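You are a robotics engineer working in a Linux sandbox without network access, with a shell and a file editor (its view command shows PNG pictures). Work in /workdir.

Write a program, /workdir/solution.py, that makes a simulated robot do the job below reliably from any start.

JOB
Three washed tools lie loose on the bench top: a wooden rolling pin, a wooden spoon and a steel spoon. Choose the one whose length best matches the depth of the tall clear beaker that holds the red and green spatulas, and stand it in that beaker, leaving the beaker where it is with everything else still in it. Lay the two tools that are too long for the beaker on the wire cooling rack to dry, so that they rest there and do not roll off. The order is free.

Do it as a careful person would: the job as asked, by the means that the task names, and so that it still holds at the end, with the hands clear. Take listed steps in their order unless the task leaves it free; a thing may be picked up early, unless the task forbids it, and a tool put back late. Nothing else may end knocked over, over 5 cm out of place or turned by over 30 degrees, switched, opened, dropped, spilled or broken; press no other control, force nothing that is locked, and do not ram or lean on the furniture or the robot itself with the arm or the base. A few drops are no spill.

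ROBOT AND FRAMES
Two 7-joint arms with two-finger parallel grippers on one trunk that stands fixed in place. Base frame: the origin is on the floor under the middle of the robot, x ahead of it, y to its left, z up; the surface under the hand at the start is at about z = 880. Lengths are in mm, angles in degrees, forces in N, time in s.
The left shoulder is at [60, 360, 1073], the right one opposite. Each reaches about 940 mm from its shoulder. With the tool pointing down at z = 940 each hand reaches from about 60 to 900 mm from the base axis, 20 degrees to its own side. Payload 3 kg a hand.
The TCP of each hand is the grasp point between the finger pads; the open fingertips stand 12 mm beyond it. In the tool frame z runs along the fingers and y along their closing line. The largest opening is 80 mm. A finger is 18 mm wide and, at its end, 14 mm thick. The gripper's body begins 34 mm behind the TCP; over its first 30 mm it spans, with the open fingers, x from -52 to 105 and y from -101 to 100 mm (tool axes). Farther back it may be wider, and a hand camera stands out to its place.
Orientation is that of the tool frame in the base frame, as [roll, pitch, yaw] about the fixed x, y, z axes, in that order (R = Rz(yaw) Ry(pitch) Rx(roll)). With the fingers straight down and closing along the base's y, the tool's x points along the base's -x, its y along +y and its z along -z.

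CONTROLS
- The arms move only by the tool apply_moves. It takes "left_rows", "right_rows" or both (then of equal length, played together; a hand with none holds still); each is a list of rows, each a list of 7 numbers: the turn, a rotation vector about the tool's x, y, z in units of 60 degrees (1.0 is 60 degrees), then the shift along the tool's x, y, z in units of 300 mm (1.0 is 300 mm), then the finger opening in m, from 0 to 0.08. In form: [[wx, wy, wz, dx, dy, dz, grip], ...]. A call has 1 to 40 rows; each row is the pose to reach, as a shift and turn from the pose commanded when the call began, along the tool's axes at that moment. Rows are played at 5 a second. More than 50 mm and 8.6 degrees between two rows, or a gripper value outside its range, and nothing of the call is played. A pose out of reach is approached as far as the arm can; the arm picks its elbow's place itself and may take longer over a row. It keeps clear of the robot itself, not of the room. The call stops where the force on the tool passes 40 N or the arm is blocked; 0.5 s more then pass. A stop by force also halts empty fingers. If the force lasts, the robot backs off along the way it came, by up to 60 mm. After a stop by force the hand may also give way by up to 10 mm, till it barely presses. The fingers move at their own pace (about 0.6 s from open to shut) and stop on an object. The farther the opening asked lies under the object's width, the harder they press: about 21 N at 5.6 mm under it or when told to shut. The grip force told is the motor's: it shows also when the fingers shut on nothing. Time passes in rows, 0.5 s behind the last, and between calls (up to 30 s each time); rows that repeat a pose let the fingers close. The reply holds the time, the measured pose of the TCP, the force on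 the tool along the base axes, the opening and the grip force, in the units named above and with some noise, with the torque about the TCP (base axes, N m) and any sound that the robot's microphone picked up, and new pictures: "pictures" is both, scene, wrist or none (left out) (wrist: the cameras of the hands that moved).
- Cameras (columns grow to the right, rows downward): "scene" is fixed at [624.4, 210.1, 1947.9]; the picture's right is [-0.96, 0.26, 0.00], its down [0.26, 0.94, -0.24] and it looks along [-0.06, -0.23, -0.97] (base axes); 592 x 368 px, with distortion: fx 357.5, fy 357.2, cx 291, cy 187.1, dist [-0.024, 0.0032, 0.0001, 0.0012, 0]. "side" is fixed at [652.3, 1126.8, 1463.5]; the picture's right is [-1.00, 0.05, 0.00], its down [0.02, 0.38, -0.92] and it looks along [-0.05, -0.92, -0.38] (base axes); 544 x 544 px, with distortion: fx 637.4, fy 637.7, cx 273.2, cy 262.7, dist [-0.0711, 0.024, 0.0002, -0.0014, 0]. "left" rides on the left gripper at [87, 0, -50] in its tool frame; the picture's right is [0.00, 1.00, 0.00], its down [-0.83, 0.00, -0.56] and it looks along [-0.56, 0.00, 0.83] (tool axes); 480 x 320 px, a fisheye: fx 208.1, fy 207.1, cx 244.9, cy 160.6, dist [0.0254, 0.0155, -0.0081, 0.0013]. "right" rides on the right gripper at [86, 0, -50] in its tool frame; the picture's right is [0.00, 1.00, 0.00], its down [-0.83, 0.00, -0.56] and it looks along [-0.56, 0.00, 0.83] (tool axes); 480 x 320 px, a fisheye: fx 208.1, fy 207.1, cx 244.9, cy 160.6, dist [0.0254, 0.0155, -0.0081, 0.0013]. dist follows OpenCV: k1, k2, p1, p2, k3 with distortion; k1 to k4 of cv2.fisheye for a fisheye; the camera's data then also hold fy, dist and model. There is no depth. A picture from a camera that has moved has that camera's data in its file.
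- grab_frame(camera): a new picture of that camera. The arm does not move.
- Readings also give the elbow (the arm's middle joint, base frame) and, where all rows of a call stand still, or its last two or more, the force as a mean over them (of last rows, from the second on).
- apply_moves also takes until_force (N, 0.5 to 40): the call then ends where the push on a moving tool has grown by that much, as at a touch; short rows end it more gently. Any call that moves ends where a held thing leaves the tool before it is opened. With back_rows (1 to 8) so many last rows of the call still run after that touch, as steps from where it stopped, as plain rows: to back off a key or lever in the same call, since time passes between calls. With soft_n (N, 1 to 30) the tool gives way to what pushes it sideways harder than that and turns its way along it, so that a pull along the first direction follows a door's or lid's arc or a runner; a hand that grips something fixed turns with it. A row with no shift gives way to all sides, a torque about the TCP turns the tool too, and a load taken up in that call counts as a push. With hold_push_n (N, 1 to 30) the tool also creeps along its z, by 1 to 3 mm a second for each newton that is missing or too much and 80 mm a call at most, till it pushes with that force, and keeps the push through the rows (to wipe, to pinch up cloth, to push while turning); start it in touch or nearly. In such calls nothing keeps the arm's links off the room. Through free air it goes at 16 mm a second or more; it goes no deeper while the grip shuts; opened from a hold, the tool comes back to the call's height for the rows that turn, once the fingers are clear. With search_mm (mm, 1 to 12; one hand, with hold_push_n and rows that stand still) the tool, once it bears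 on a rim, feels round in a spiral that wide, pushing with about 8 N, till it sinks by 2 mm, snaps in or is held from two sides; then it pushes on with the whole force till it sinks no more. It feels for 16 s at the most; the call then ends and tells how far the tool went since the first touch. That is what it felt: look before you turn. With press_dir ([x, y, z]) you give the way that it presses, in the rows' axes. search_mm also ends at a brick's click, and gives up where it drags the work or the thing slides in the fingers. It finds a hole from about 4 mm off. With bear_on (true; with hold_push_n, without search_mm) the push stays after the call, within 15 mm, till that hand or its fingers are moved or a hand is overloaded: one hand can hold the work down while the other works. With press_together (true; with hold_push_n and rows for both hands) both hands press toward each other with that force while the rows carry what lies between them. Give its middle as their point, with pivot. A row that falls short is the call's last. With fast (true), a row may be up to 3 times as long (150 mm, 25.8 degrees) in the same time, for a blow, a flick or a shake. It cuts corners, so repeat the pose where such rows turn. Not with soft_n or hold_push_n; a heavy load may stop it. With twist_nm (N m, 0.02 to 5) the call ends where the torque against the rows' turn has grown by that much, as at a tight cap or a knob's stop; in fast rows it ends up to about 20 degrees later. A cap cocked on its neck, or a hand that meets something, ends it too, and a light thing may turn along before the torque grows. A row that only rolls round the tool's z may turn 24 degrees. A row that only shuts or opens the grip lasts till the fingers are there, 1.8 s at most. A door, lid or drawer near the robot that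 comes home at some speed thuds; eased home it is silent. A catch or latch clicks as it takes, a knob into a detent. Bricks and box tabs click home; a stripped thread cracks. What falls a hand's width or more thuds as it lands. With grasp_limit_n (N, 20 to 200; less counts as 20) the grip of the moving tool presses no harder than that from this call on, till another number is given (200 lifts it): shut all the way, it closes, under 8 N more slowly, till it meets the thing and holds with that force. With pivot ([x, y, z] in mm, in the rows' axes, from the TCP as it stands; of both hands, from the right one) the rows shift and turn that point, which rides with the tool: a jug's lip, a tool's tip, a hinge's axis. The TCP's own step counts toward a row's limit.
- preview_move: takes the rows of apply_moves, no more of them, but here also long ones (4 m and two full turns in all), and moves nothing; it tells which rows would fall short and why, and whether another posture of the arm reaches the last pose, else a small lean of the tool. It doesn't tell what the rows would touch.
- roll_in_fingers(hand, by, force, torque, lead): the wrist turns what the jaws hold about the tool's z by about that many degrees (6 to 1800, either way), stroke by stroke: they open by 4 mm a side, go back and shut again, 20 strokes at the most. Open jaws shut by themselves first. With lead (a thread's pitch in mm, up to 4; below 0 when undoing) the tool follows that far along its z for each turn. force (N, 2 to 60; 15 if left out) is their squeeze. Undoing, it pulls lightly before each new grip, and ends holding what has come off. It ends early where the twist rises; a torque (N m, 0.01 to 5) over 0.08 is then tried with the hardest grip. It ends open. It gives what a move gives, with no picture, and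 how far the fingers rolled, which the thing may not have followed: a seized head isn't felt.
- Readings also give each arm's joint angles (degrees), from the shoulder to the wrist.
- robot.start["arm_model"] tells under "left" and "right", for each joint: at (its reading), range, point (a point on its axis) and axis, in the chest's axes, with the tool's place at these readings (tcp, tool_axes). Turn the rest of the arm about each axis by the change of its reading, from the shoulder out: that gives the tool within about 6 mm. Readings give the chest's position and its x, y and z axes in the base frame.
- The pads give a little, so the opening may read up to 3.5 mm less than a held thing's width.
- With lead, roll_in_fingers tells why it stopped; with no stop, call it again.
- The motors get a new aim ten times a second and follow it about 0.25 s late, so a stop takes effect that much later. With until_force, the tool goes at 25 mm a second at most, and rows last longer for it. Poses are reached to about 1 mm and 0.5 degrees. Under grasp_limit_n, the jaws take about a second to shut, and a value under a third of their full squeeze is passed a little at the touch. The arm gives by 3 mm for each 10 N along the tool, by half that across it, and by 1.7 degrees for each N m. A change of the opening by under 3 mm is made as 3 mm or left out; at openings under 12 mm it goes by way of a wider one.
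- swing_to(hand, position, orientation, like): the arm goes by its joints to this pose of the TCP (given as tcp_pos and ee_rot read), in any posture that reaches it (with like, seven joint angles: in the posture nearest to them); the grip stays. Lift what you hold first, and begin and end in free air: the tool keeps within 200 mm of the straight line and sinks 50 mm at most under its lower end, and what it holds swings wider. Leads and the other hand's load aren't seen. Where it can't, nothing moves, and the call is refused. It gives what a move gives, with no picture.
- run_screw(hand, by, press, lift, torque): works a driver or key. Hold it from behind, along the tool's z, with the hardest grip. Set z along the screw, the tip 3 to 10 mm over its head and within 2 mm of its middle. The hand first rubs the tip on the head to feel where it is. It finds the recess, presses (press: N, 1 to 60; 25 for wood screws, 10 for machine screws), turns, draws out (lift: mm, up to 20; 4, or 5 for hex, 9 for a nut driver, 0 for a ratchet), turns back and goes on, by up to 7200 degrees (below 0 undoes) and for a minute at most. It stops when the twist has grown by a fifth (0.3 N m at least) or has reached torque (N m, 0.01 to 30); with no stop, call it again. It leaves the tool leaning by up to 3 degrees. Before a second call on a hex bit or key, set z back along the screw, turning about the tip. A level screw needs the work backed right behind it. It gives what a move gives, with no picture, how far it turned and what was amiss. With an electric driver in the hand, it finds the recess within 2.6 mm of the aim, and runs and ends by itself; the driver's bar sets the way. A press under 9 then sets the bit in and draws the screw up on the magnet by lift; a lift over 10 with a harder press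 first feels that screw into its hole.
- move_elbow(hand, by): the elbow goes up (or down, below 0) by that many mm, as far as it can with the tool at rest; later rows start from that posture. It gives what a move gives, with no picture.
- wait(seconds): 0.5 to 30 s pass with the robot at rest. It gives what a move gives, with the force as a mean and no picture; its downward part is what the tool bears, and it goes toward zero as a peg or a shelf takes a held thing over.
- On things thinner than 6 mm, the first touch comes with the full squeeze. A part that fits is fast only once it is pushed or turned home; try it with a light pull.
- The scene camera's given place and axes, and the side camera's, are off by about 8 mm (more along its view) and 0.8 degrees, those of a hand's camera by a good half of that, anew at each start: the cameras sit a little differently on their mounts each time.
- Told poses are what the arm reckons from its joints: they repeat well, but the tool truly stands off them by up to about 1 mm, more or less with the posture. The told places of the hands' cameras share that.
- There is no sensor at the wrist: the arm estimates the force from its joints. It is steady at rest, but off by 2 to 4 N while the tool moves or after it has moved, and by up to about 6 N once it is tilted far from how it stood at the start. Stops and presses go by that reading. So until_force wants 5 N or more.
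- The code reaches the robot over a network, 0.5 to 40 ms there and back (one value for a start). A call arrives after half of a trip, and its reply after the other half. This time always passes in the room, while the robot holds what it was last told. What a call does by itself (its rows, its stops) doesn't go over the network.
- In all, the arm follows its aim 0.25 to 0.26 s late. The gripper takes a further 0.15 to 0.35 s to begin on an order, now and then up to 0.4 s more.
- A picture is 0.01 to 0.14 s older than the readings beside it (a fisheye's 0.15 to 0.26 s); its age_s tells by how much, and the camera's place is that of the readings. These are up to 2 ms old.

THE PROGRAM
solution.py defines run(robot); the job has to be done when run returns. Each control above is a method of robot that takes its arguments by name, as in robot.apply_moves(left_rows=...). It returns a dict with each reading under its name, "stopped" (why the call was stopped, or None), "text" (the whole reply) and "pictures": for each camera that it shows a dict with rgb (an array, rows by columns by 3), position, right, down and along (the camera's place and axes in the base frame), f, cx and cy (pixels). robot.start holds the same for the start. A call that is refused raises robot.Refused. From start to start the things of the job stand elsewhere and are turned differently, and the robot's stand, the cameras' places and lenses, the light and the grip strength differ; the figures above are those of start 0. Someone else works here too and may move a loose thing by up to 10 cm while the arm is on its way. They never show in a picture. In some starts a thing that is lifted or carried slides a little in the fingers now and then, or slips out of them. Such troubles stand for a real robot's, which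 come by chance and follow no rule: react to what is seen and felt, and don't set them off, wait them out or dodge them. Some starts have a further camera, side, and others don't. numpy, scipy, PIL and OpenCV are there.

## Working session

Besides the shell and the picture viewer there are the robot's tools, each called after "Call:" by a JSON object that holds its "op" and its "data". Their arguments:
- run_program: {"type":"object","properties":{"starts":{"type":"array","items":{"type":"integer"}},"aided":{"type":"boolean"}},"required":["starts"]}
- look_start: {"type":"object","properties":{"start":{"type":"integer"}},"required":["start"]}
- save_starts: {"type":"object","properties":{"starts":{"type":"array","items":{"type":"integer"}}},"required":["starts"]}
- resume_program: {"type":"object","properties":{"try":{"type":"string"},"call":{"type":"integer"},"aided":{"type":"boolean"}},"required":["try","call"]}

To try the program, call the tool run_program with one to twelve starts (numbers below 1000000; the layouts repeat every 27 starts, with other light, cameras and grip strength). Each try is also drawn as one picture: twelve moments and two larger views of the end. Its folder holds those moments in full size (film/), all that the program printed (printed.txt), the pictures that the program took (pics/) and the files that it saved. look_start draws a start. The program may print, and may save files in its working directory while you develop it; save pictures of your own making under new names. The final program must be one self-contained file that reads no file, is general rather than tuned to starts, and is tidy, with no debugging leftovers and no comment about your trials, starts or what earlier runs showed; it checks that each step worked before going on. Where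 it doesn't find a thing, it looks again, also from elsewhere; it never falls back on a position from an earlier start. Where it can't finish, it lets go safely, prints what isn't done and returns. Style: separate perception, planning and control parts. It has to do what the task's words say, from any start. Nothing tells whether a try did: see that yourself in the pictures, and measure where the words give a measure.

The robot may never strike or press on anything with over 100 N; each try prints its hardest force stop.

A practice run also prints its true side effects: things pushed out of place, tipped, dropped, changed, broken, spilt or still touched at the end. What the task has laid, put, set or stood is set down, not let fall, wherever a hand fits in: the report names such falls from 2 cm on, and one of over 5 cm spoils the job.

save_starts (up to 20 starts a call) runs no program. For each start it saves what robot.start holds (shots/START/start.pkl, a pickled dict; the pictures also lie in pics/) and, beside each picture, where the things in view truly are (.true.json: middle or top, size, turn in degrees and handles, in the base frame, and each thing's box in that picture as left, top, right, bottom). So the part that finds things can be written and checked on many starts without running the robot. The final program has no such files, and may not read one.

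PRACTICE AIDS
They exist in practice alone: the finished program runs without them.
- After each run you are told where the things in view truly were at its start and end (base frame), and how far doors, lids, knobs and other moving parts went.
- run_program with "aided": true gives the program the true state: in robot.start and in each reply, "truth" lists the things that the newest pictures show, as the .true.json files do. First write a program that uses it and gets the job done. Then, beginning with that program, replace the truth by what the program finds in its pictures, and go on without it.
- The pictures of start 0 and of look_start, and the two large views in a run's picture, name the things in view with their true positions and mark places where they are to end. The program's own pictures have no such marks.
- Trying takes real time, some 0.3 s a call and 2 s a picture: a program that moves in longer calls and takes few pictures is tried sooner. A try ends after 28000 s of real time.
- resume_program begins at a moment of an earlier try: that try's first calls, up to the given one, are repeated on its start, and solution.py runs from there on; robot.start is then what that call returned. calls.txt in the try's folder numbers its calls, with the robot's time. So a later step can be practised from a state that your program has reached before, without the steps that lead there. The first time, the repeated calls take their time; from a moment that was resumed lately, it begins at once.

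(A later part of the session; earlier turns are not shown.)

```bash
cd /workdir && wc -l src/*.py dev/* && cat src/a_head.py
```

```text
  278 src/a_head.py
  217 src/b1_view.py
  214 src/b2_bench.py
  105 src/b3_beaker.py
  120 src/b4_eyes.py
  316 src/c_plan.py
  346 src/d_control.py
   41 dev/aid.py
   39 dev/base.py
    1 dev/build.sh
   31 dev/cam.py
    8 dev/data.py
   27 dev/ex1.py
   20 dev/ex2.py
   16 dev/ex3.py
   17 dev/ex4.py
   14 dev/fing.py
   10 dev/inhand.py
   38 dev/kin.py
   11 dev/lay.py
   38 dev/lib.py
   15 dev/mont.py
   19 dev/summ.py
    2 dev/tr.sh
    9 dev/trace.py
 1952 total
"""Stand the washed tool that fits in the tall beaker and lay the two longer ones on the rack.

Lengths are in mm and angles in degrees, in the robot's base frame. The file has four parts:
geometry, perception, planning and control.
"""
import itertools
import math
from dataclasses import dataclass, field, replace
from functools import cached_property

import cv2
import numpy as np
from scipy.spatial.transform import Rotation

# --------------------------------------------------------------------------------------------
# Geometry
# --------------------------------------------------------------------------------------------

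UP = np.array([0.0, 0.0, 1.0])
BENCH_Z = 880.0
RACK_HEIGHT = 18.0
RACK_SIZE = (400.0, 260.0)
TRAY_RIM = 15.0
BEAKER_HEIGHT = 172.0
BEAKER_RADIUS = 54.5
RIM_BAND = 9.0
FINGERTIP = 12.0
RIGHT_SHOULDER = np.array([60.0, -360.0, 1073.0])


def heading(angle):
    """The level unit vector at this angle from the base's x."""
    return np.array([math.cos(math.radians(angle)), math.sin(math.radians(angle)), 0.0])


def bearing(vector):
    return math.degrees(math.atan2(vector[1], vector[0]))


def wrap(angle, period=360.0):
    return (angle + period / 2) % period - period / 2


def level_distance(a, b):
    return math.hypot(a[0] - b[0], a[1] - b[1])


def at_height(point, z):
    return np.array([point[0], point[1], z], dtype=float)


@dataclass(frozen=True, eq=False)
class Pose:
    """A hand's pose. With no tilt and roll the fingers point down and the camera looks toward az.

    tilt leans the fingers toward az and roll toward az + 90. az is not wrapped, so that it also
    tells which way round the wrist has turned.
    """
    at: np.ndarray
    az: float
    tilt: float = 0.0
    roll: float = 0.0

    @cached_property
    def axes(self):
        turn = Rotation.from_euler("ZXY", [self.az, self.roll, -self.tilt], degrees=True)
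        return turn.as_matrix() @ np.diag([-1.0, 1.0, -1.0])

    def moved(self, shift):
        return replace(self, at=self.at + shift)

    def backed(self, distance):
        return self.moved(-distance * self.axes[:, 2])

    def raised_to(self, z):
        return replace(self, at=at_height(self.at, z))

    def toward(self, other, share):
        return Pose(self.at + share * (other.at - self.at),
                    self.az + share * (other.az - self.az),
                    self.tilt + share * (other.tilt - self.tilt),
                    self.roll + share * (other.roll - self.roll))

    def steps_to(self, other, step, turn):
        """Poses on the straight way to the other, at most a step and a turn apart."""
        swing = math.hypot(abs(other.az - self.az) + abs(other.roll - self.roll),
                           other.tilt - self.tilt)
        count = math.ceil(max(np.linalg.norm(other.at - self.at) / step, swing / turn, 1e-3))
        return [self.toward(other, (k + 1) / count) for k in range(count)]


@dataclass(frozen=True, eq=False)
class Place:
    """How a thing lies: the point under its middle, its long axis and how well it was seen."""
    at: np.ndarray
    yaw: float
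    pitch: float = 0.0
    score: float = 0.0

    @cached_property
    def axes(self):
        return Rotation.from_euler("ZY", [self.yaw, -self.pitch], degrees=True).as_matrix()

    def point(self, along=0.0, across=0.0, up=0.0):
        return self.world((along, across, up))

    def local(self, points):
        """Points of the base frame as (along, across, up)."""
        return (np.asarray(points) - self.at) @ self.axes

    def world(self, points):
        return np.asarray(points) @ self.axes.T + self.at


@dataclass(frozen=True, eq=False)
class Tool:
    """A washed tool.

    Its profile has rows of (place along it, half width, height of that edge); joints are the
    rows at which its handles and its body or bowl meet.
    """
    name: str
    profile: tuple
    joints: tuple
    wooden: bool
    top: float
    grip_places: tuple
    grip_widths: tuple
    opening: float

    @property
    def length(self):
        return self.profile[-1][0] - self.profile[0][0]

    @property
    def period(self):
        """The turn after which it looks the same again."""
        return 180.0 if self.profile[1][0] == -self.profile[-2][0] else 360.0

    @cached_property
    def parts(self):
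        cuts = (0, *self.joints, len(self.profile) - 1)
        return [np.array(self.profile[a:b + 1], dtype=float) for a, b in zip(cuts, cuts[1:])]

    def section(self, along):
        """Half width and height at these places along the tool."""
        places, halves, heights = np.array(self.profile, dtype=float).T
        return np.interp(along, places, halves), np.interp(along, places, heights)

    @cached_property
    def underside(self):
        """Points of its outline, at the height of its underside there."""
        along = np.linspace(-self.length / 2, self.length / 2, int(self.length / 14))
        half, height = self.section(along)
        low = np.maximum(height - np.maximum(half, 4.0), 0.0)
        return np.concatenate([np.column_stack([along, side * half, low]) for side in (-1, 1)])

    def blocks(self, place):
        """Boxes round its stretches as it lies at this place."""
        blocks = []
        for (a, half_a, high_a), (b, half_b, high_b) in zip(self.profile, self.profile[1:]):
            half, middle = max(half_a, half_b), place.point((a + b) / 2)
            top = middle[2] + min(max(high_a, high_b) + half, self.top)
            blocks.append(Block(Place(middle, place.yaw), b - a, 2 * half, top))
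        return blocks


ROLLING_PIN = Tool(
    "rolling pin",
    ((-210, 7, 27.5), (-202, 11, 27.5), (-165, 12, 27.5), (-133, 10, 27.5), (-130, 26, 27.5),
     (-120, 27.5, 27.5), (120, 27.5, 27.5), (130, 26, 27.5), (133, 10, 27.5), (165, 12, 27.5),
     (202, 11, 27.5), (210, 7, 27.5)),
    joints=(4, 7), wooden=True, top=55.0, grip_places=(0.0,), grip_widths=(49.0, 60.0),
    opening=80.0)
WOODEN_SPOON = Tool(
    "wooden spoon",
    ((-149.5, 2, 6.5), (-143, 6.2, 6.5), (64, 4.7, 7), (74, 12, 9), (84, 18, 11), (97, 22.5, 12),
     (110, 24, 12), (127, 21.5, 12), (140, 15, 12), (149.5, 5, 12)),
    joints=(2,), wooden=True, top=16.0, grip_places=(15.0, -15.0, 45.0, -45.0),
    grip_widths=(7.0, 17.0), opening=40.0)
STEEL_SPOON = Tool(
    "steel spoon",
    ((-94.5, 3, 4), (-90, 6, 3.5), (-70, 6, 3), (-50, 5.3, 5), (-30, 4.5, 8), (5, 3.2, 13),
     (29, 3.2, 15), (33, 6, 14), (39, 13, 13), (48, 17.5, 13), (60, 19.5, 13), (74, 17.5, 14),
     (85, 12.5, 15), (92, 6.5, 16), (94.5, 2, 16)),
    joints=(6,), wooden=False, top=18.0, grip_places=(5.5, 17.0, -20.0, -50.0),
    grip_widths=(1.5, 14.0), opening=34.0)
TOOLS = (STEEL_SPOON, ROLLING_PIN, WOODEN_SPOON)


@dataclass(frozen=True, eq=False)
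class Beaker:
    """rim is the middle of its mouth; az runs away from the robot, between the two spatulas."""
    rim: np.ndarray
    radius: float
    az: float
    handle_tips: tuple
    score: float

    @property
    def floor_z(self):
        return BENCH_Z + 4.0

    @property
    def depth(self):
        return self.rim[2] - self.floor_z


@dataclass(frozen=True, eq=False)
class Upright:
    """A hanging spoon: its two ends, and the side (+1 left, -1 right) that its hollow faces."""
    top: np.ndarray
    tip: np.ndarray
    facing: int
    score: float


@dataclass(frozen=True, eq=False)
class Block:
    """An upright box that the hands have to keep out of."""
    place: Place
    length: float
    width: float
    top: float

    def distance(self, points):
        local = self.place.local(points)
        beside = np.abs(local[..., :2]) - (self.length / 2, self.width / 2)
        above = np.asarray(points)[..., 2] - self.top
        return np.maximum(beside.max(axis=-1), above)

    @property
    def corners(self):
        return self.place.world([(a * self.length / 2, b * self.width / 2, 0.0)
                                 for a in (-1, 1) for b in (-1, 1)])


def ground(points, blocks, margin):
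    """The height of what lies under points, or within margin of being under them."""
    flat = np.asarray(points) * (1, 1, 0)
    heights = np.full(flat.shape[:-1], BENCH_Z)
    for block in blocks:
        heights = np.where(block.distance(flat) < margin, np.maximum(heights, block.top), heights)
    return heights


@dataclass
class Scene:
    """What is known of the bench."""
    tools: dict = field(default_factory=dict)
    rack: Place = None
    trays: list = field(default_factory=list)
    beaker: Beaker = None

    @property
    def left_edge(self):
        """The y at which the trays end the open bench."""
        return self.trays[0].corners[:, 1].min() if self.trays else 150.0

    @property
    def bearers(self):
        """The raised things that a tool may lie on."""
        return [Block(self.rack, *RACK_SIZE, BENCH_Z + RACK_HEIGHT)] + self.trays[:1]

    def obstacles(self, but):
        """All things but the rack and one tool."""
        blocks = list(self.trays)
        if self.beaker:
            top = max(tip[2] for tip in self.beaker.handle_tips)
            blocks.append(Block(Place(self.beaker.rim, self.beaker.az), 120.0, 150.0, top))
        for tool, place in self.tools.items():
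            if tool is not but:
                blocks += tool.blocks(place)
        return blocks


class Setback(Exception):
    """A step did not work; the job looks round again and goes on from what it sees."""
```

```bash
cd /workdir && cat src/c_plan.py
```

```text
# --------------------------------------------------------------------------------------------
# Planning
# --------------------------------------------------------------------------------------------

SAFE_GAP = 7.0
HANDOVER_GRIP = 19.0
HANDOVER_TILT = 52.0
BEAKER_TILT = 57.0


def tool_for(beaker):
    """The tool whose length best matches the beaker's depth."""
    return min(TOOLS, key=lambda tool: abs(tool.length - beaker.depth))


def lies_safely(tool, place, rack):
    """Whether the tool lies on the rack, well away from the edges that it could roll off."""
    half, margin = (130.0, 55.0) if tool is ROLLING_PIN else (tool.length / 2, 25.0)
    ends = rack.local([place.point(-half), place.point(half)])[:, :2]
    limits = np.array(RACK_SIZE) / 2
    return bool((np.abs(ends) < limits - 12.0).all()
                and (np.abs(ends.mean(axis=0)) < limits - margin).all())


def rest_poses(scene):
    """Poses of the left hand above the trays, from which it overlooks its side of the bench."""
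    return [Pose(np.array([560.0, scene.left_edge + aside, 1270.0]), 0.0, 10.0)
            for aside in (210.0, 330.0, 110.0)]


def survey_poses(scene):
    """Poses of the right hand that overlook the open bench: two for all of it, then closer ones."""
    return [Pose(np.array([x, scene.left_edge - aside, z]), 0.0, tilt)
            for x, aside, z, tilt in ((430, 290, 1260, -16), (700, 290, 1230, -4),
                                      (680, 440, 1160, -4), (420, 450, 1190, -20),
                                      (400, 140, 1170, -20), (660, 130, 1160, -4))]


def finger_points(pose, opening):
    half = opening / 2
    points = [(x, side * y, z) for side in (-1, 1) for x in (-9, 0, 9)
              for y, z in ((half, FINGERTIP), (half + 14, FINGERTIP), (half + 26, -20))]
    return np.array(points) @ pose.axes.T + pose.at


def body_points(pose):
    """Points on the underside of the gripper's body and of its camera."""
    body = [(x, y, -34) for x in (-32, 0, 32) for y in np.linspace(-101, 101, 11)]
    camera = [(x, y, -38) for x in (-52, 55, 80, 105) for y in (-30, 0, 30)]
    return np.array(body + camera) @ pose.axes.T + pose.at


def hand_points(pose, opening):
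    return np.concatenate([finger_points(pose, opening), body_points(pose)])


def clearance(points, blocks):
    return min((block.distance(points).min() for block in blocks), default=math.inf)


def strain(pose):
    """How far the right wrist is outside the ring round its shoulder in which it moves freely."""
    reach = level_distance(pose.backed(240.0).at, RIGHT_SHOULDER)
    return max(335.0 - reach, reach - 770.0, 0.0)


def wrist_turns(yaw, period, at):
    """The right hand's headings along yaw at this place, the most relaxed for its wrist first."""
    relaxed = bearing(at - RIGHT_SHOULDER) + 45.0
    first = relaxed + wrap(yaw - relaxed, period)
    return [first, first - math.copysign(period, first - relaxed)]


def cheapest_first(options):
    return [option for _, option in sorted(options, key=lambda pair: pair[0])]


@dataclass(frozen=True, eq=False)
class Grasp:
    """The right hand's pose on a tool that lies at a place, and the room that the hand has."""
    tool: Tool
    place: Place
    pose: Pose
    opening: float
    room: float

    @property
    def offset(self):
        return self.place.local(self.pose.at)

    @property
    def reversed(self):
        """Whether the tool's bowl is on the camera's side of the fingers."""
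        return abs(wrap(self.place.yaw - self.pose.az)) > 90.0

    @property
    def level_tilt(self):
        """The hand's tilt at which the tool is level."""
        return self.pose.tilt + (self.place.pitch if self.reversed else -self.place.pitch)

    @property
    def release_opening(self):
        return min(self.opening, self.tool.grip_widths[1] + 8.0)

    def laying(self, at, az, roll):
        """The hand's pose that lays the tool level with its middle at a point."""
        return Pose(Place(at, az + 180.0 * self.reversed).world(self.offset), az, self.level_tilt,
                    roll)

    def underside(self, pose):
        """Points under the level tool, with the hand at a pose."""
        return Place(pose.at, pose.az + 180.0 * self.reversed).world(self.tool.underside
                                                                     - self.offset)


def grasps(tool, scene, for_handover=False, rise=0.0):
    """The right hand's ways to take a tool, the best first.

    The fingers reach as deep as what lies under them allows, less rise. For a handover they hold
    the spoon's neck, with its bowl on the camera's side.
    """
    place = scene.tools[tool]
    blocks = scene.obstacles(but=tool) + scene.bearers
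    blocks = [block for block in blocks if block.distance(at_height(place.at, 0.0)) < 300.0]
    own = tool.blocks(place)
    places = tool.grip_places[:2] if for_handover else tool.grip_places
    turns = wrist_turns(place.yaw + 180.0, 360.0 if for_handover else 180.0, place.at)
    tilts = (0.0,) if tool is ROLLING_PIN else (0.0, -10.0, -20.0, 10.0)
    rolls = (0.0, 8.0, -8.0, 15.0, -15.0) if tool.wooden else (0.0,)
    if tool is ROLLING_PIN:
        rolls += (22.0, -22.0)
    options = []
    for (i, along), (j, az), tilt, roll, narrowing in itertools.product(
            enumerate(places), enumerate(turns), tilts, rolls, (0.0, 11.0)):
        opening = tool.opening - narrowing
        pitch = place.pitch * math.cos(math.radians(az - place.yaw))
        spot = place.point(along, up=tool.section(along)[1] + rise)
        pose = Pose(spot, az, tilt + pitch, roll).backed(-1.0)
        fingers = finger_points(pose, opening)
        floor = ground(fingers, scene.bearers, 3.0)
        short = max((floor + 1.5 - fingers[:, 2]).max() / -pose.axes[2, 2], 0.0)
        if short > 13.0:
            continue
        pose = pose.backed(short)
        if clearance(body_points(pose), own) < 3.0:
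            continue
        points = hand_points(pose, opening)
        room = min(clearance(points, [block for block in blocks if block.top > floor.max()]),
                   body_points(pose)[:, 2].min() - floor.max())
        cost = (i + j + abs(roll) / 5 + abs(tilt) / 6 + narrowing / 6 + short / 2
                + strain(pose) / 4 + 5 * max(0.0, SAFE_GAP - room))
        options.append((cost, Grasp(tool, place, pose, opening, room)))
    return cheapest_first(options)


def inspection_poses(grasp):
    """Poses above a grasp from which the hand's camera has the whole tool before it."""
    pose, spare = grasp.pose, grasp.tool.length / 2 - 150.0
    above = pose.at + (150.0 if grasp.tool.wooden else 120.0) * UP
    return [Pose(above - back * heading(pose.az), pose.az, tilt)
            for back, tilt in ((max(spare - 20.0, 0.0), -12.0), (max(spare + 40.0, 0.0), 0.0))]


def hover_pose(grasp):
    """The last pose before the fingers go down; the camera still sees where the tool's body ends."""
    back = 50.0 if grasp.tool is ROLLING_PIN else 0.0
    pose = grasp.pose.backed(grasp.tool.top + 24.0)
    return replace(pose, at=pose.at - back * heading(pose.az), tilt=pose.tilt - back / 8)


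def layings(grasp, spots, scene):
    """The right hand's poses that lay its tool on spots, given as (cost, middle, yaw, period)."""
    blocks = scene.obstacles(but=grasp.tool)
    rolls = (0.0, 7.0, -7.0, 14.0, -14.0, 20.0, -20.0) if grasp.tool.wooden else (0.0,)
    options = []
    for cost, middle, yaw, period in spots:
        for k, az in enumerate(wrist_turns(yaw, period, middle)):
            gap = clearance(grasp.underside(grasp.laying(middle, az, 0.0)) * (1, 1, 0), blocks)
            for roll in rolls if gap > 6.0 else ():
                pose = grasp.laying(middle, az, roll)
                points = hand_points(pose, grasp.release_opening)
                depth = middle[2] - points[:, 2].min()
                room = clearance(points, blocks)
                if room > 3.0 and depth < 1.0:
                    options.append((cost + abs(az - grasp.pose.az) / 90 + k / 2 + strain(pose) / 6
                                    + abs(roll - grasp.pose.roll) / 14 + abs(roll) / 14
                                    + max(0.0, 14.0 - room) + max(0.0, 25.0 - gap) / 2, pose))
    return cheapest_first(options)


def rack_layings(grasp, scene):
    """The pin goes down the rack's middle, far from its edges, and the spoon beside it."""
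    rack = scene.rack
    near = math.copysign(1.0, heading(rack.yaw + 90) @ (RIGHT_SHOULDER - rack.at))
    if grasp.tool is ROLLING_PIN:
        lanes, shifts = (-12, 5, -30, 22, -48, 40), (0, -20, 20, -40, 40)
    else:
        lanes, shifts = (78, 90, 62, -78, -90, -62, 30, -30), (0, -22, 22)
    spots = [(2 * i + j, rack.point(shift, near * lane, RACK_HEIGHT), rack.yaw, 180.0)
             for (i, lane), (j, shift) in itertools.product(enumerate(lanes), enumerate(shifts))]
    return layings(grasp, spots, scene)


def free_spots(scene, but):
    """Points of the open bench, each with the room round it, the roomiest first."""
    spots = np.array([(x, scene.left_edge - aside, 0.0)
                      for x in range(360, 641, 40) for aside in range(120, 441, 40)])
    blocks = scene.obstacles(but) + scene.bearers
    gaps = np.min([block.distance(spots) for block in blocks], axis=0)
    return [(at_height(spots[k], BENCH_Z), gaps[k]) for k in np.argsort(-gaps)]


def bench_layings(grasp, scene):
    """Poses that lay a spoon on the open bench, so that it can be taken for a handover next."""
    return layings(grasp, [(k / 2, spot, bearing(spot - RIGHT_SHOULDER) + 45.0 + turn
                            + 180.0 * (not grasp.reversed), 360.0)
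                           for k, (spot, _) in enumerate(free_spots(scene, grasp.tool)[:3])
                           for turn in (0.0, 45.0, -45.0, 80.0, -80.0)], scene)


def carry_routes(grasp, start, goal, scene):
    """Ways for a level tool from the start to just above the goal, the best first.

    They keep the tool close over whatever is under it, so that it cannot fall far, and turn it
    where its ends stay over the bench.
    """
    blocks = scene.obstacles(but=grasp.tool) + scene.bearers
    known = np.concatenate([grasp.underside(start), grasp.underside(goal),
                            scene.bearers[0].corners])[:, :2]
    low = np.minimum(known.min(axis=0), (220.0, scene.left_edge - 520.0)) - 10.0
    far = known[:, 0].max() + 10.0
    start = replace(start, tilt=grasp.level_tilt)
    vias = [start.at] + [np.array([x, scene.left_edge - aside, start.at[2]])
                         for x in (440.0, 530.0, 620.0) for aside in (220.0, 310.0, 400.0)]
    options = []
    for via, on_the_spot in itertools.product(vias, (False, True)):
        corners = [start, replace(start, at=via)] + [replace(goal, at=via)] * on_the_spot + [goal]
        legs = [[a] + a.steps_to(b, 15.0, 5.0) for a, b in zip(corners, corners[1:])]
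        route, cost = [], 0.0
        for leg in legs:
            points = np.array([np.concatenate([grasp.underside(pose), body_points(pose)])
                               for pose in leg])
            floor = ground(points, blocks, 22.0)
            lifts = (floor + np.where(floor > BENCH_Z, 14.0, 5.0) - points[..., 2]).max(axis=1)
            heights = lifts + [pose.at[2] for pose in leg]
            route += staircase(leg, heights)
            outside = np.maximum((low - points[..., :2]).max(axis=(1, 2)),
                                 points[..., 0].max(axis=1) - far).clip(0.0)
            drops = (heights - grasp.offset[2] - BENCH_Z) / 20
            cost += (1.0 + drops ** 2 + outside + [strain(pose) / 20 for pose in leg])[1:].sum()
        options.append((cost, distinct(route)))
    return cheapest_first(options)


def staircase(poses, heights):
    """The corners of a way along poses that is level or upright, and never under their heights."""
    corners, level = [], -math.inf
    for a, b, need in zip(poses, poses[1:], np.maximum(heights[:-1], heights[1:])):
        if level - 12.0 < need <= level + 2.0:
            corners.pop()
        else:
            level = need
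            corners.append(a.raised_to(level))
        corners.append(b.raised_to(level))
    return corners


def distinct(poses):
    kept = poses[:1]
    for pose in poses[1:]:
        if len(kept[-1].steps_to(pose, 2.0, 1.0)) > 1:
            kept.append(pose)
    return kept


def giving_pose(grasp, scene):
    """The right hand holds the spoon upright over the bench, its handle up."""
    at = np.array([580.0, scene.left_edge - 150.0, BENCH_Z + 215.0])
    return Pose(at, 90.0, 90.0 + grasp.level_tilt)


def taking_pose(top):
    """The left hand's fingers lie on the flat sides of a handle that ends at top."""
    return Pose(top - HANDOVER_GRIP * UP, 0.0, HANDOVER_TILT)


def beaker_views(beaker):
    """Poses of the left hand that show the rim and both spatulas: two high and two low ones."""
    return [Pose(beaker.rim - back * heading(beaker.az + turn) + up * UP, beaker.az + turn, tilt)
            for turn, back, up, tilt in ((-32, 170, 150, 45), (0, 140, 165, 42),
                                         (0, 125, 50, 55), (-25, 120, 45, 57))]


def beaker_path(beaker, hang, facing=-1, roll=0.0, aside=0.0):
    """Poses of the left hand that lower a spoon, whose tip is hang below the TCP, into the beaker.

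    The spoon goes down beside the middle, where the scraper stands, with its back to that. The
    hand stays on the robot's side, so that its body passes the spatulas' handles and the rim.
    """
    def pose(back, beside, z, tilt):
        at = beaker.rim - back * heading(beaker.az) + facing * beside * heading(beaker.az + 90)
        return Pose(at_height(at, z), beaker.az, BEAKER_TILT + tilt, roll)

    rim_z = beaker.rim[2]
    return (pose(44.0, 10.0 + aside, rim_z + hang + 28.0, 6.0),
            pose(36.0, 10.0 + aside, rim_z + hang - 42.0, 3.0),
            pose(25.0, 7.0 + aside / 2, rim_z + 58.0, 0.0),
            pose(23.0, 3.5, max(beaker.floor_z + hang + 1.0, rim_z + 4.0), 0.0))


def righting_roll(upright, beaker, hang):
    """The left hand's roll that gives a hanging spoon's tip its usual place beside the handle."""
    aside = (upright.tip - upright.top) @ heading(beaker.az + 90)
    return float(np.clip(math.degrees((12.0 * upright.facing - aside) / hang), -6.0, 6.0))
```

```bash
cd /workdir && cat src/b4_eyes.py && cat src/d_control.py
```

```text
class Eyes:
    """Takes pictures with the hands' cameras and keeps the scene up to date with them."""

    CLEAR_TOOL, LIKELY_TOOL, SEEN_CLOSE = 0.55, 0.45, 0.4
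    SEEN_RACK, SEEN_BEAKER, SEEN_UPRIGHT, SEEN_NEWCOMER = 0.25, 0.4, 0.35, 0.2

    def __init__(self, robot, scene):
        self.robot, self.scene = robot, scene
        self.mounts = {}
        self.doubted = []

    def look(self, arm):
        picture = self.robot.grab_frame(camera=arm.side)["pictures"][arm.side]
        view = View(picture, (arm.at, arm.axes, arm.width))
        if arm.side not in self.mounts:
            self.mounts[arm.side] = mount_error(view)
        view.position += arm.axes @ self.mounts[arm.side]
        return view

    def _open_bench(self):
        return (170.0, self.scene.left_edge - 680.0), (1050.0, self.scene.left_edge + 40.0)

    def trays(self, views):
        top = TopView(views, (150.0, -300.0), (1000.0, 1000.0), BENCH_Z + 4.0, 4.0)
        self.scene.trays = find_trays(top) or self.scene.trays

    def rack(self, views):
        """Finds the rack, first where it was; returns whether it was seen."""
        rack = self.scene.rack and fit_rack(views, self.scene.rack, 10.0)
        if not rack or rack.score < self.SEEN_RACK:
            top = TopView(views, *self._open_bench(), BENCH_Z + RACK_HEIGHT, 4.0)
            rack = find_rack(top, self.scene.trays)
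        if rack.score >= self.SEEN_RACK:
            self.scene.rack = rack
        return rack.score >= self.SEEN_RACK

    def rack_moved(self, view):
        """Whether the picture shows the rack clearly at another place than the known one."""
        known = self.scene.rack
        here = fit_rack([view], known, 12.0)
        if here.score >= self.SEEN_RACK:
            return False
        found = best_of(fit_rack([view], replace(known, at=known.point(along, across)), 25.0)
                        for along, across in itertools.product(range(-80, 81, 40), repeat=2))
        if found.score < self.SEEN_RACK or level_distance(found.at, known.at) < 25.0:
            return False
        self.scene.rack = found
        return True

    def tools(self, views, wanted):
        """Finds the wanted tools anew, the largest first; returns whether all were seen clearly."""
        tools = self.scene.tools
        tools.clear()
        for tool in sorted(wanted, key=lambda tool: -tool.length):
            place = best_of(replace(place, score=place.score - 0.08 * self._doubts(tool, place))
                            for place in tool_candidates(tool, views, *self._open_bench(),
                                                         self.scene))
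            if place.score >= self.LIKELY_TOOL:
                tools[tool] = place
        return all(tool in tools and tools[tool].score >= self.CLEAR_TOOL for tool in wanted)

    def _doubts(self, tool, place):
        return sum(other is tool and level_distance(place.at, at) < 30.0
                   for other, at in self.doubted)

    def doubt(self, tool):
        """Notes that the tool was not where it seemed to be, so that other places come first."""
        self.doubted.append((tool, self.scene.tools[tool].at))

    def track(self, tool, view):
        """Finds a tool again from close by; returns how far its ends have moved, or None."""
        known = self.scene.tools[tool]
        place = fit_tool(tool, [view], known, 10.0)
        if place.score < (0.7 if tool.wooden else 0.5):
            slid = best_of(fit_tool(tool, [view], replace(known, at=known.point(along)), 15.0)
                           for along in (-90, -60, -30, 0, 30, 60, 90))
            place = slid if slid.score > place.score + 0.05 else place
        if place.score < self.SEEN_CLOSE:
            return None
        self.scene.tools[tool] = place = resting(tool, place, self.scene.bearers)
        along, across, _ = known.local(place.at)
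        return math.hypot(along / 2, across) + abs(place.yaw - known.yaw)

    def neighbours(self, tool, view):
        """Sharpens the places of the tools that lie near one."""
        for other, known in self.scene.tools.items():
            if other is not tool and level_distance(known.at, self.scene.tools[tool].at) < 250.0:
                place = fit_tool(other, [view], known, 8.0)
                if place.score > (0.7 if other.wooden else 0.5):
                    self.scene.tools[other] = place

    def spot_beaker(self, view):
        """Searches a picture for the beaker; returns whether it was seen."""
        guess = beaker_guess([view], (450.0, -300.0), (1060.0, 800.0), self.scene.trays)
        if guess.score < self.SEEN_BEAKER:
            return False
        known = self.scene.beaker or guess
        guess = replace(guess, rim=at_height(guess.rim, known.rim[2]), radius=known.radius)
        return self._accept(fit_beaker([view], guess, 0.0))

    def measure_beaker(self, views):
        return self._accept(fit_beaker(views, self.scene.beaker, 12.0))

    def _accept(self, beaker):
        if beaker.score >= self.SEEN_BEAKER:
            self.scene.beaker = beaker
        return beaker.score >= self.SEEN_BEAKER

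    def beaker_in_place(self, view):
        rim, _, rate = fit_rim([view], self.scene.beaker, 0.0)
        return rate >= 0.3 and level_distance(rim, self.scene.beaker.rim) < 10.0

    def upright(self, view, tool, frame, along, end_shown):
        upright = fit_upright(view, tool, frame, along, end_shown)
        return upright if upright.score >= self.SEEN_UPRIGHT else None

    def newcomer(self, before, after):
        return newcomer_rate(before, after, self.scene.beaker) >= self.SEEN_NEWCOMER


# --------------------------------------------------------------------------------------------
# Control
# --------------------------------------------------------------------------------------------

ROWS_PER_CALL = 40
TOUCH_N = 6.0


class Arm:
    """Moves one hand along poses and keeps its readings."""

    def __init__(self, robot, side):
        self.robot, self.side = robot, side
        self.reading = robot.start
        self.opening = 80.0
        turn = Rotation.from_matrix(self.axes @ np.diag([-1.0, 1.0, -1.0]))
        az, pitch, roll = turn.as_euler("ZYX", degrees=True)
        self.pose = Pose(self.at, az, -pitch, roll)

    @property
    def at(self):
        return np.array(self.reading[self.side + "_tcp_pos"], dtype=float)

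    @property
    def axes(self):
        angles = self.reading[self.side + "_ee_rot"]
        return Rotation.from_euler("xyz", angles, degrees=True).as_matrix()

    @property
    def width(self):
        return float(self.reading[self.side + "_width"])

    def _steps(self, waypoints, step, turn):
        steps, last = [], self.pose
        for pose in waypoints:
            swing = math.hypot(abs(pose.az - last.az) + abs(pose.roll - last.roll),
                               pose.tilt - last.tilt)
            count = math.ceil(max(np.linalg.norm(pose.at - last.at) / step, swing / turn, 1e-3))
            steps += [last.toward(pose, (k + 1) / count) for k in range(count)]
            last = pose
        return steps

    def _rows(self, poses):
        at, axes = self.at, self.axes
        rows = []
        for pose in poses:
            turn = Rotation.from_matrix(axes.T @ pose.axes).as_rotvec(degrees=True)
            shift = axes.T @ (pose.at - at)
            rows.append([float(v) for v in (*turn / 60, *shift / 300, self.opening / 1000)])
        return {self.side + "_rows": rows}

    def can_reach(self, *waypoints):
        rows = self._rows(self._steps(waypoints, 250.0, 45.0))
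        return "every row is in reach" in self.robot.preview_move(**rows)["text"]

    def try_move(self, *waypoints, step=40.0, turn=7.5, **stops):
        """Follows the waypoints and returns why it stopped short, or None."""
        steps = self._steps(waypoints, step, turn)
        steps.append(steps[-1])
        while steps:
            part, steps = steps[:ROWS_PER_CALL // 2], steps[ROWS_PER_CALL // 2:]
            self.reading = self.robot.apply_moves(**self._rows(part), **stops)
            miss = self._miss(part[-1])
            self.pose = replace(min([self.pose] + part, key=self._miss), at=self.at)
            if self.reading["stopped"] or miss > 15.0:
                return self.reading["stopped"] or f"the {self.side} hand fell short"
        self.pose = waypoints[-1]
        return None

    def _miss(self, pose):
        turn = Rotation.from_matrix(self.axes.T @ pose.axes).magnitude()
        return np.linalg.norm(pose.at - self.at) + 150.0 * turn

    def move(self, *waypoints, **options):
        stopped = self.try_move(*waypoints, **options)
        if stopped:
            raise Setback(stopped)

    def feel(self, *waypoints, step=3.0, force=TOUCH_N):
        """Moves gently and returns whether the hand, or what it holds, touched something."""
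        stopped = self.try_move(*waypoints, step=step, until_force=force)
        if stopped and "force" not in stopped:
            raise Setback(stopped)
        return bool(stopped)

    def swing(self, pose, joints):
        """Takes up the posture nearest to these joint angles, in free air."""
        angles = Rotation.from_matrix(pose.axes).as_euler("xyz", degrees=True)
        self.reading = self.robot.swing_to(hand=self.side, position=pose.at.tolist(),
                                           orientation=angles.tolist(), like=joints)
        self.pose = pose

    @property
    def joints(self):
        return list(self.reading[self.side + "_joint angles"])

    def grip(self, opening):
        """Sets the opening, waits for the fingers and returns the width that they have."""
        self.opening = opening
        rows = [[0.0] * 6 + [opening / 1000]] * 4
        self.reading = self.robot.apply_moves(**{self.side + "_rows": rows})
        return self.width

    def holds(self, widths):
        return self.opening == 0 and widths[0] <= self.width <= widths[1]


class Job:
    """Does the task step by step, and looks at the bench again after every step."""

    ROUNDS = 9
    TRAVEL_Z = BENCH_Z + 150.0
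    RIGHT_VIEWS = (Pose(np.array([480.0, -200.0, 1260.0]), 0.0, -12.0),
                   Pose(np.array([720.0, -200.0, 1240.0]), 0.0, -4.0))
    LEFT_REST = Pose(np.array([560.0, 260.0, 1270.0]), 0.0, 10.0)

    def __init__(self, robot):
        self.robot = robot
        self.left, self.right = Arm(robot, "left"), Arm(robot, "right")
        self.eyes = Eyes(robot)
        self.scene = Scene()
        self.done = set()

    def run(self):
        self.left.move(self.LEFT_REST)
        self.survey()
        self.find_beaker()
        short = tool_for(self.scene.beaker)
        for _ in range(self.ROUNDS):
            waiting = [tool for tool in TOOLS if tool not in self.done and tool in self.scene.tools]
            if not waiting:
                break
            tool = next_tool(waiting, self.scene)
            try:
                if tool is short:
                    self.stand_in_beaker(tool)
                else:
                    self.lay_on_rack(tool)
            except Setback as setback:
                print(f"{tool.name}: {setback}")
                self.let_go()
            self.survey()
            for tool, place in self.scene.tools.items():
                if tool is not short and lies_safely(tool, place, self.scene.rack):
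                    self.done.add(tool)
                else:
                    self.done.discard(tool)

    # Looking

    def survey(self):
        views = []
        order = sorted(self.RIGHT_VIEWS, key=lambda pose: level_distance(pose.at, self.right.at))
        for pose in order:
            self.right.move(pose)
            if pose is self.RIGHT_VIEWS[0]:
                self.posture = getattr(self, 'posture', self.right.joints)
                if np.abs(np.subtract(self.posture, self.right.joints)).max() > 12:
                    self.right.swing(pose, self.posture)
            views.append(self.eyes.look(self.right))
        views += [self.eyes.look(self.left), self.eyes.overhead()]
        self.eyes.survey(self.scene, views)

    def find_beaker(self):
        self.eyes.beaker(self.scene, [self.eyes.look(self.left)])
        b = self.scene.beaker
        self.left.move(Pose(at_height(b.rim - 170.0 * heading(0), 1200.0), 0.0, 45.0))
        self.eyes.beaker(self.scene, [self.eyes.look(self.left)])
        self.left.move(beaker_view(b))
        self.eyes.beaker(self.scene, [self.eyes.look(self.left)])
        self.left.move(Pose(at_height(b.rim - 120.0 * heading(b.az - 25), 1097.0), b.az - 25, 57.0))
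        self.eyes.beaker(self.scene, [self.eyes.look(self.left)])
        self.left.move(beaker_view(b), self.LEFT_REST)

    # Taking and laying

    def reachable_grasp(self, tool, bowl_to_camera):
        for grasp in grasps(tool, self.scene, bowl_to_camera)[:8]:
            if grasp.room > 0 and self.right.can_reach(inspection_pose(tool, grasp), grasp.pose):
                return grasp
        return None

    def pick(self, tool, bowl_to_camera=False):
        """Takes a tool with the right hand and returns the grasp."""
        arm = self.right
        for _ in range(4):
            grasp = self.reachable_grasp(tool, bowl_to_camera)
            if grasp is None:
                raise Setback("no grasp is in reach")
            arm.opening = grasp.opening
            arm.move(inspection_pose(tool, grasp))
            if self.eyes.track(self.scene, tool, self.eyes.look(arm)) > 20.0:
                continue
            grasp = self.reachable_grasp(tool, bowl_to_camera) or grasp
            arm.opening = grasp.opening
            arm.move(grasp.pose.backed(tool.top + 22.0), step=30.0)
            if self.eyes.track(self.scene, tool, self.eyes.look(arm)) < 5.0:
                break
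            arm.move(arm.pose.backed(60.0))
        else:
            raise Setback("it does not keep still")
        blocked = arm.feel(grasp.pose.backed(6.0), step=5.0, force=8.0) or arm.feel(grasp.pose, step=1.5)
        if blocked:
            raise Setback("the fingers met something on the way down")
        self.eyes.look(arm)
        arm.grip(0.0)
        if not arm.holds(tool.grip_widths):
            raise Setback(f"the fingers shut to {arm.width:.1f} mm")
        grasp = replace(grasp, pose=arm.pose)
        arm.move(grasp.pose.moved(20.0 * UP), step=8.0)
        self.check_hold(arm, tool.grip_widths)
        self.eyes.look(arm)
        return grasp

    @staticmethod
    def check_hold(arm, widths):
        if not arm.holds(widths):
            raise Setback("it slipped out of the fingers")

    def set_down(self, tool, goal):
        """Lowers the right hand till the tool bears on something, lets go and backs off."""
        arm = self.right
        arm.move(goal.moved(12.0 * UP), step=10.0)
        self.check_hold(arm, tool.grip_widths)
        if not arm.feel(goal.moved(-10.0 * UP), step=2.0):
            raise Setback("nothing bore it where it was to lie")
        arm.move(arm.pose.moved(0.7 * UP))
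        arm.grip(release_opening(tool))
        self.eyes.look(arm)
        arm.move(arm.pose.backed(tool.top + 15.0), step=10.0)
        arm.move(arm.pose.raised_to(self.TRAVEL_Z))

    def lay_on_rack(self, tool):
        arm = self.right
        grasp = self.pick(tool)
        flipped = abs(wrap(self.scene.tools[tool].yaw - grasp.pose.az)) > 90
        for goal in rack_placements(tool, grasp, flipped, self.scene)[:25]:
            path = carry_path(tool, arm.pose, goal, self.scene)
            if arm.can_reach(*path, goal):
                break
        else:
            raise Setback("no place on the rack is in reach")
        arm.move(*path[:-1], step=25.0, turn=6.0)
        self.eyes.look(arm)
        self.eyes.look(self.left)
        self.eyes.overhead()
        arm.move(path[-1], step=25.0)
        self.eyes.look(arm)
        self.set_down(tool, goal)

    def turn_on_bench(self, tool):
        """Lays the tool anew, turned so that the wrist can take it the right way round."""
        arm = self.right
        grasp = self.pick(tool)
        flipped = abs(wrap(self.scene.tools[tool].yaw - grasp.pose.az)) > 90
        spot = free_spot(self.scene, tool)
        height = grasp.pose.at[2] - self.scene.tools[tool].at[2]
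        goal = Pose(spot + height * UP, 90.0 if flipped else 150.0)
        arm.move(*carry_path(tool, arm.pose, goal, self.scene), step=25.0)
        self.set_down(tool, goal)

    # Standing a tool in the beaker

    def stand_in_beaker(self, tool):
        if self.reachable_grasp(tool, True) is None:
            self.turn_on_bench(tool)
            return
        grasp = self.pick(tool, bowl_to_camera=True)
        hang = self.hand_over(tool, grasp)
        self.lower_into_beaker(tool, hang)
        self.done.add(tool)
        del self.scene.tools[tool]

    def hand_over(self, tool, grasp):
        """Passes the tool to the left hand and returns how far its tip hangs below that TCP."""
        left, right = self.left, self.right
        giver, taker = handover_poses(tool, grasp.along, self.scene)
        left.opening = 40.0
        waiting = taker.backed(130.0).moved(30.0 * UP)
        lifted = right.pose.raised_to(BENCH_Z + 90.0)
        right.move(lifted, Pose(at_height(giver.at, BENCH_Z + 150.0), giver.az), giver, step=30.0)
        self.check_hold(right, tool.grip_widths)
        self.eyes.look(right)
        left.move(waiting, taker.backed(55.0))
        self.eyes.look(left)
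        left.move(taker, step=10.0)
        self.eyes.look(left)
        left.grip(0.0)
        self.check_hold(left, (1.0, 6.0))
        right.grip(30.0)
        right.move(giver.backed(40.0), step=10.0)
        right.move(giver.backed(110.0).moved(60.0 * UP))
        self.eyes.look(right)
        self.eyes.look(left)
        self.check_hold(left, (1.0, 6.0))
        return tool.length - HANDOVER_GRIP

    def lower_into_beaker(self, tool, hang):
        arm = self.left
        arm.move(beaker_view(self.scene.beaker), step=30.0)
        self.eyes.beaker(self.scene, [self.eyes.look(arm)])
        above, inside, low, standing = beaker_path(self.scene.beaker, hang)
        arm.move(arm.pose.raised_to(above.at[2]), above, step=20.0)
        self.eyes.look(arm)
        self.check_hold(arm, (1.0, 6.0))
        if arm.feel(inside, step=5.0):
            raise Setback("it met something at the beaker's mouth")
        self.eyes.look(arm)
        arm.feel(low, standing, step=4.0)
        self.eyes.look(arm)
        if arm.at[2] > standing.at[2] + 15.0:
            raise Setback("it met something in the beaker")
        arm.grip(14.0)
        arm.move(arm.pose.backed(60.0).moved(10.0 * UP), step=10.0)
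        self.eyes.look(arm)
        b = self.scene.beaker
        arm.opening = 80.0
        arm.move(Pose(at_height(b.rim - 120.0 * heading(b.az - 25), 1097.0), b.az - 25, 57.0))
        self.eyes.look(arm)
        arm.move(beaker_view(b))
        self.eyes.look(arm)
        arm.move(self.LEFT_REST)

    # Ending

    def let_go(self):
        for arm in (self.left, self.right):
            if arm.opening == 0:
                arm.grip(min(80.0, arm.width + 20.0))
            arm.try_move(arm.pose.backed(60.0))
            arm.try_move(arm.pose.raised_to(max(arm.at[2], self.TRAVEL_Z + 100)))
        self.left.try_move(self.LEFT_REST)


def run(robot):
    job = Job(robot)
    try:
        job.run()
    except (Setback, robot.Refused) as trouble:
        print(f"Stopped: {trouble}")
        job.let_go()
    for tool in TOOLS:
        if tool not in job.done:
            print(f"Not done: the {tool.name} is not in its place.")
```

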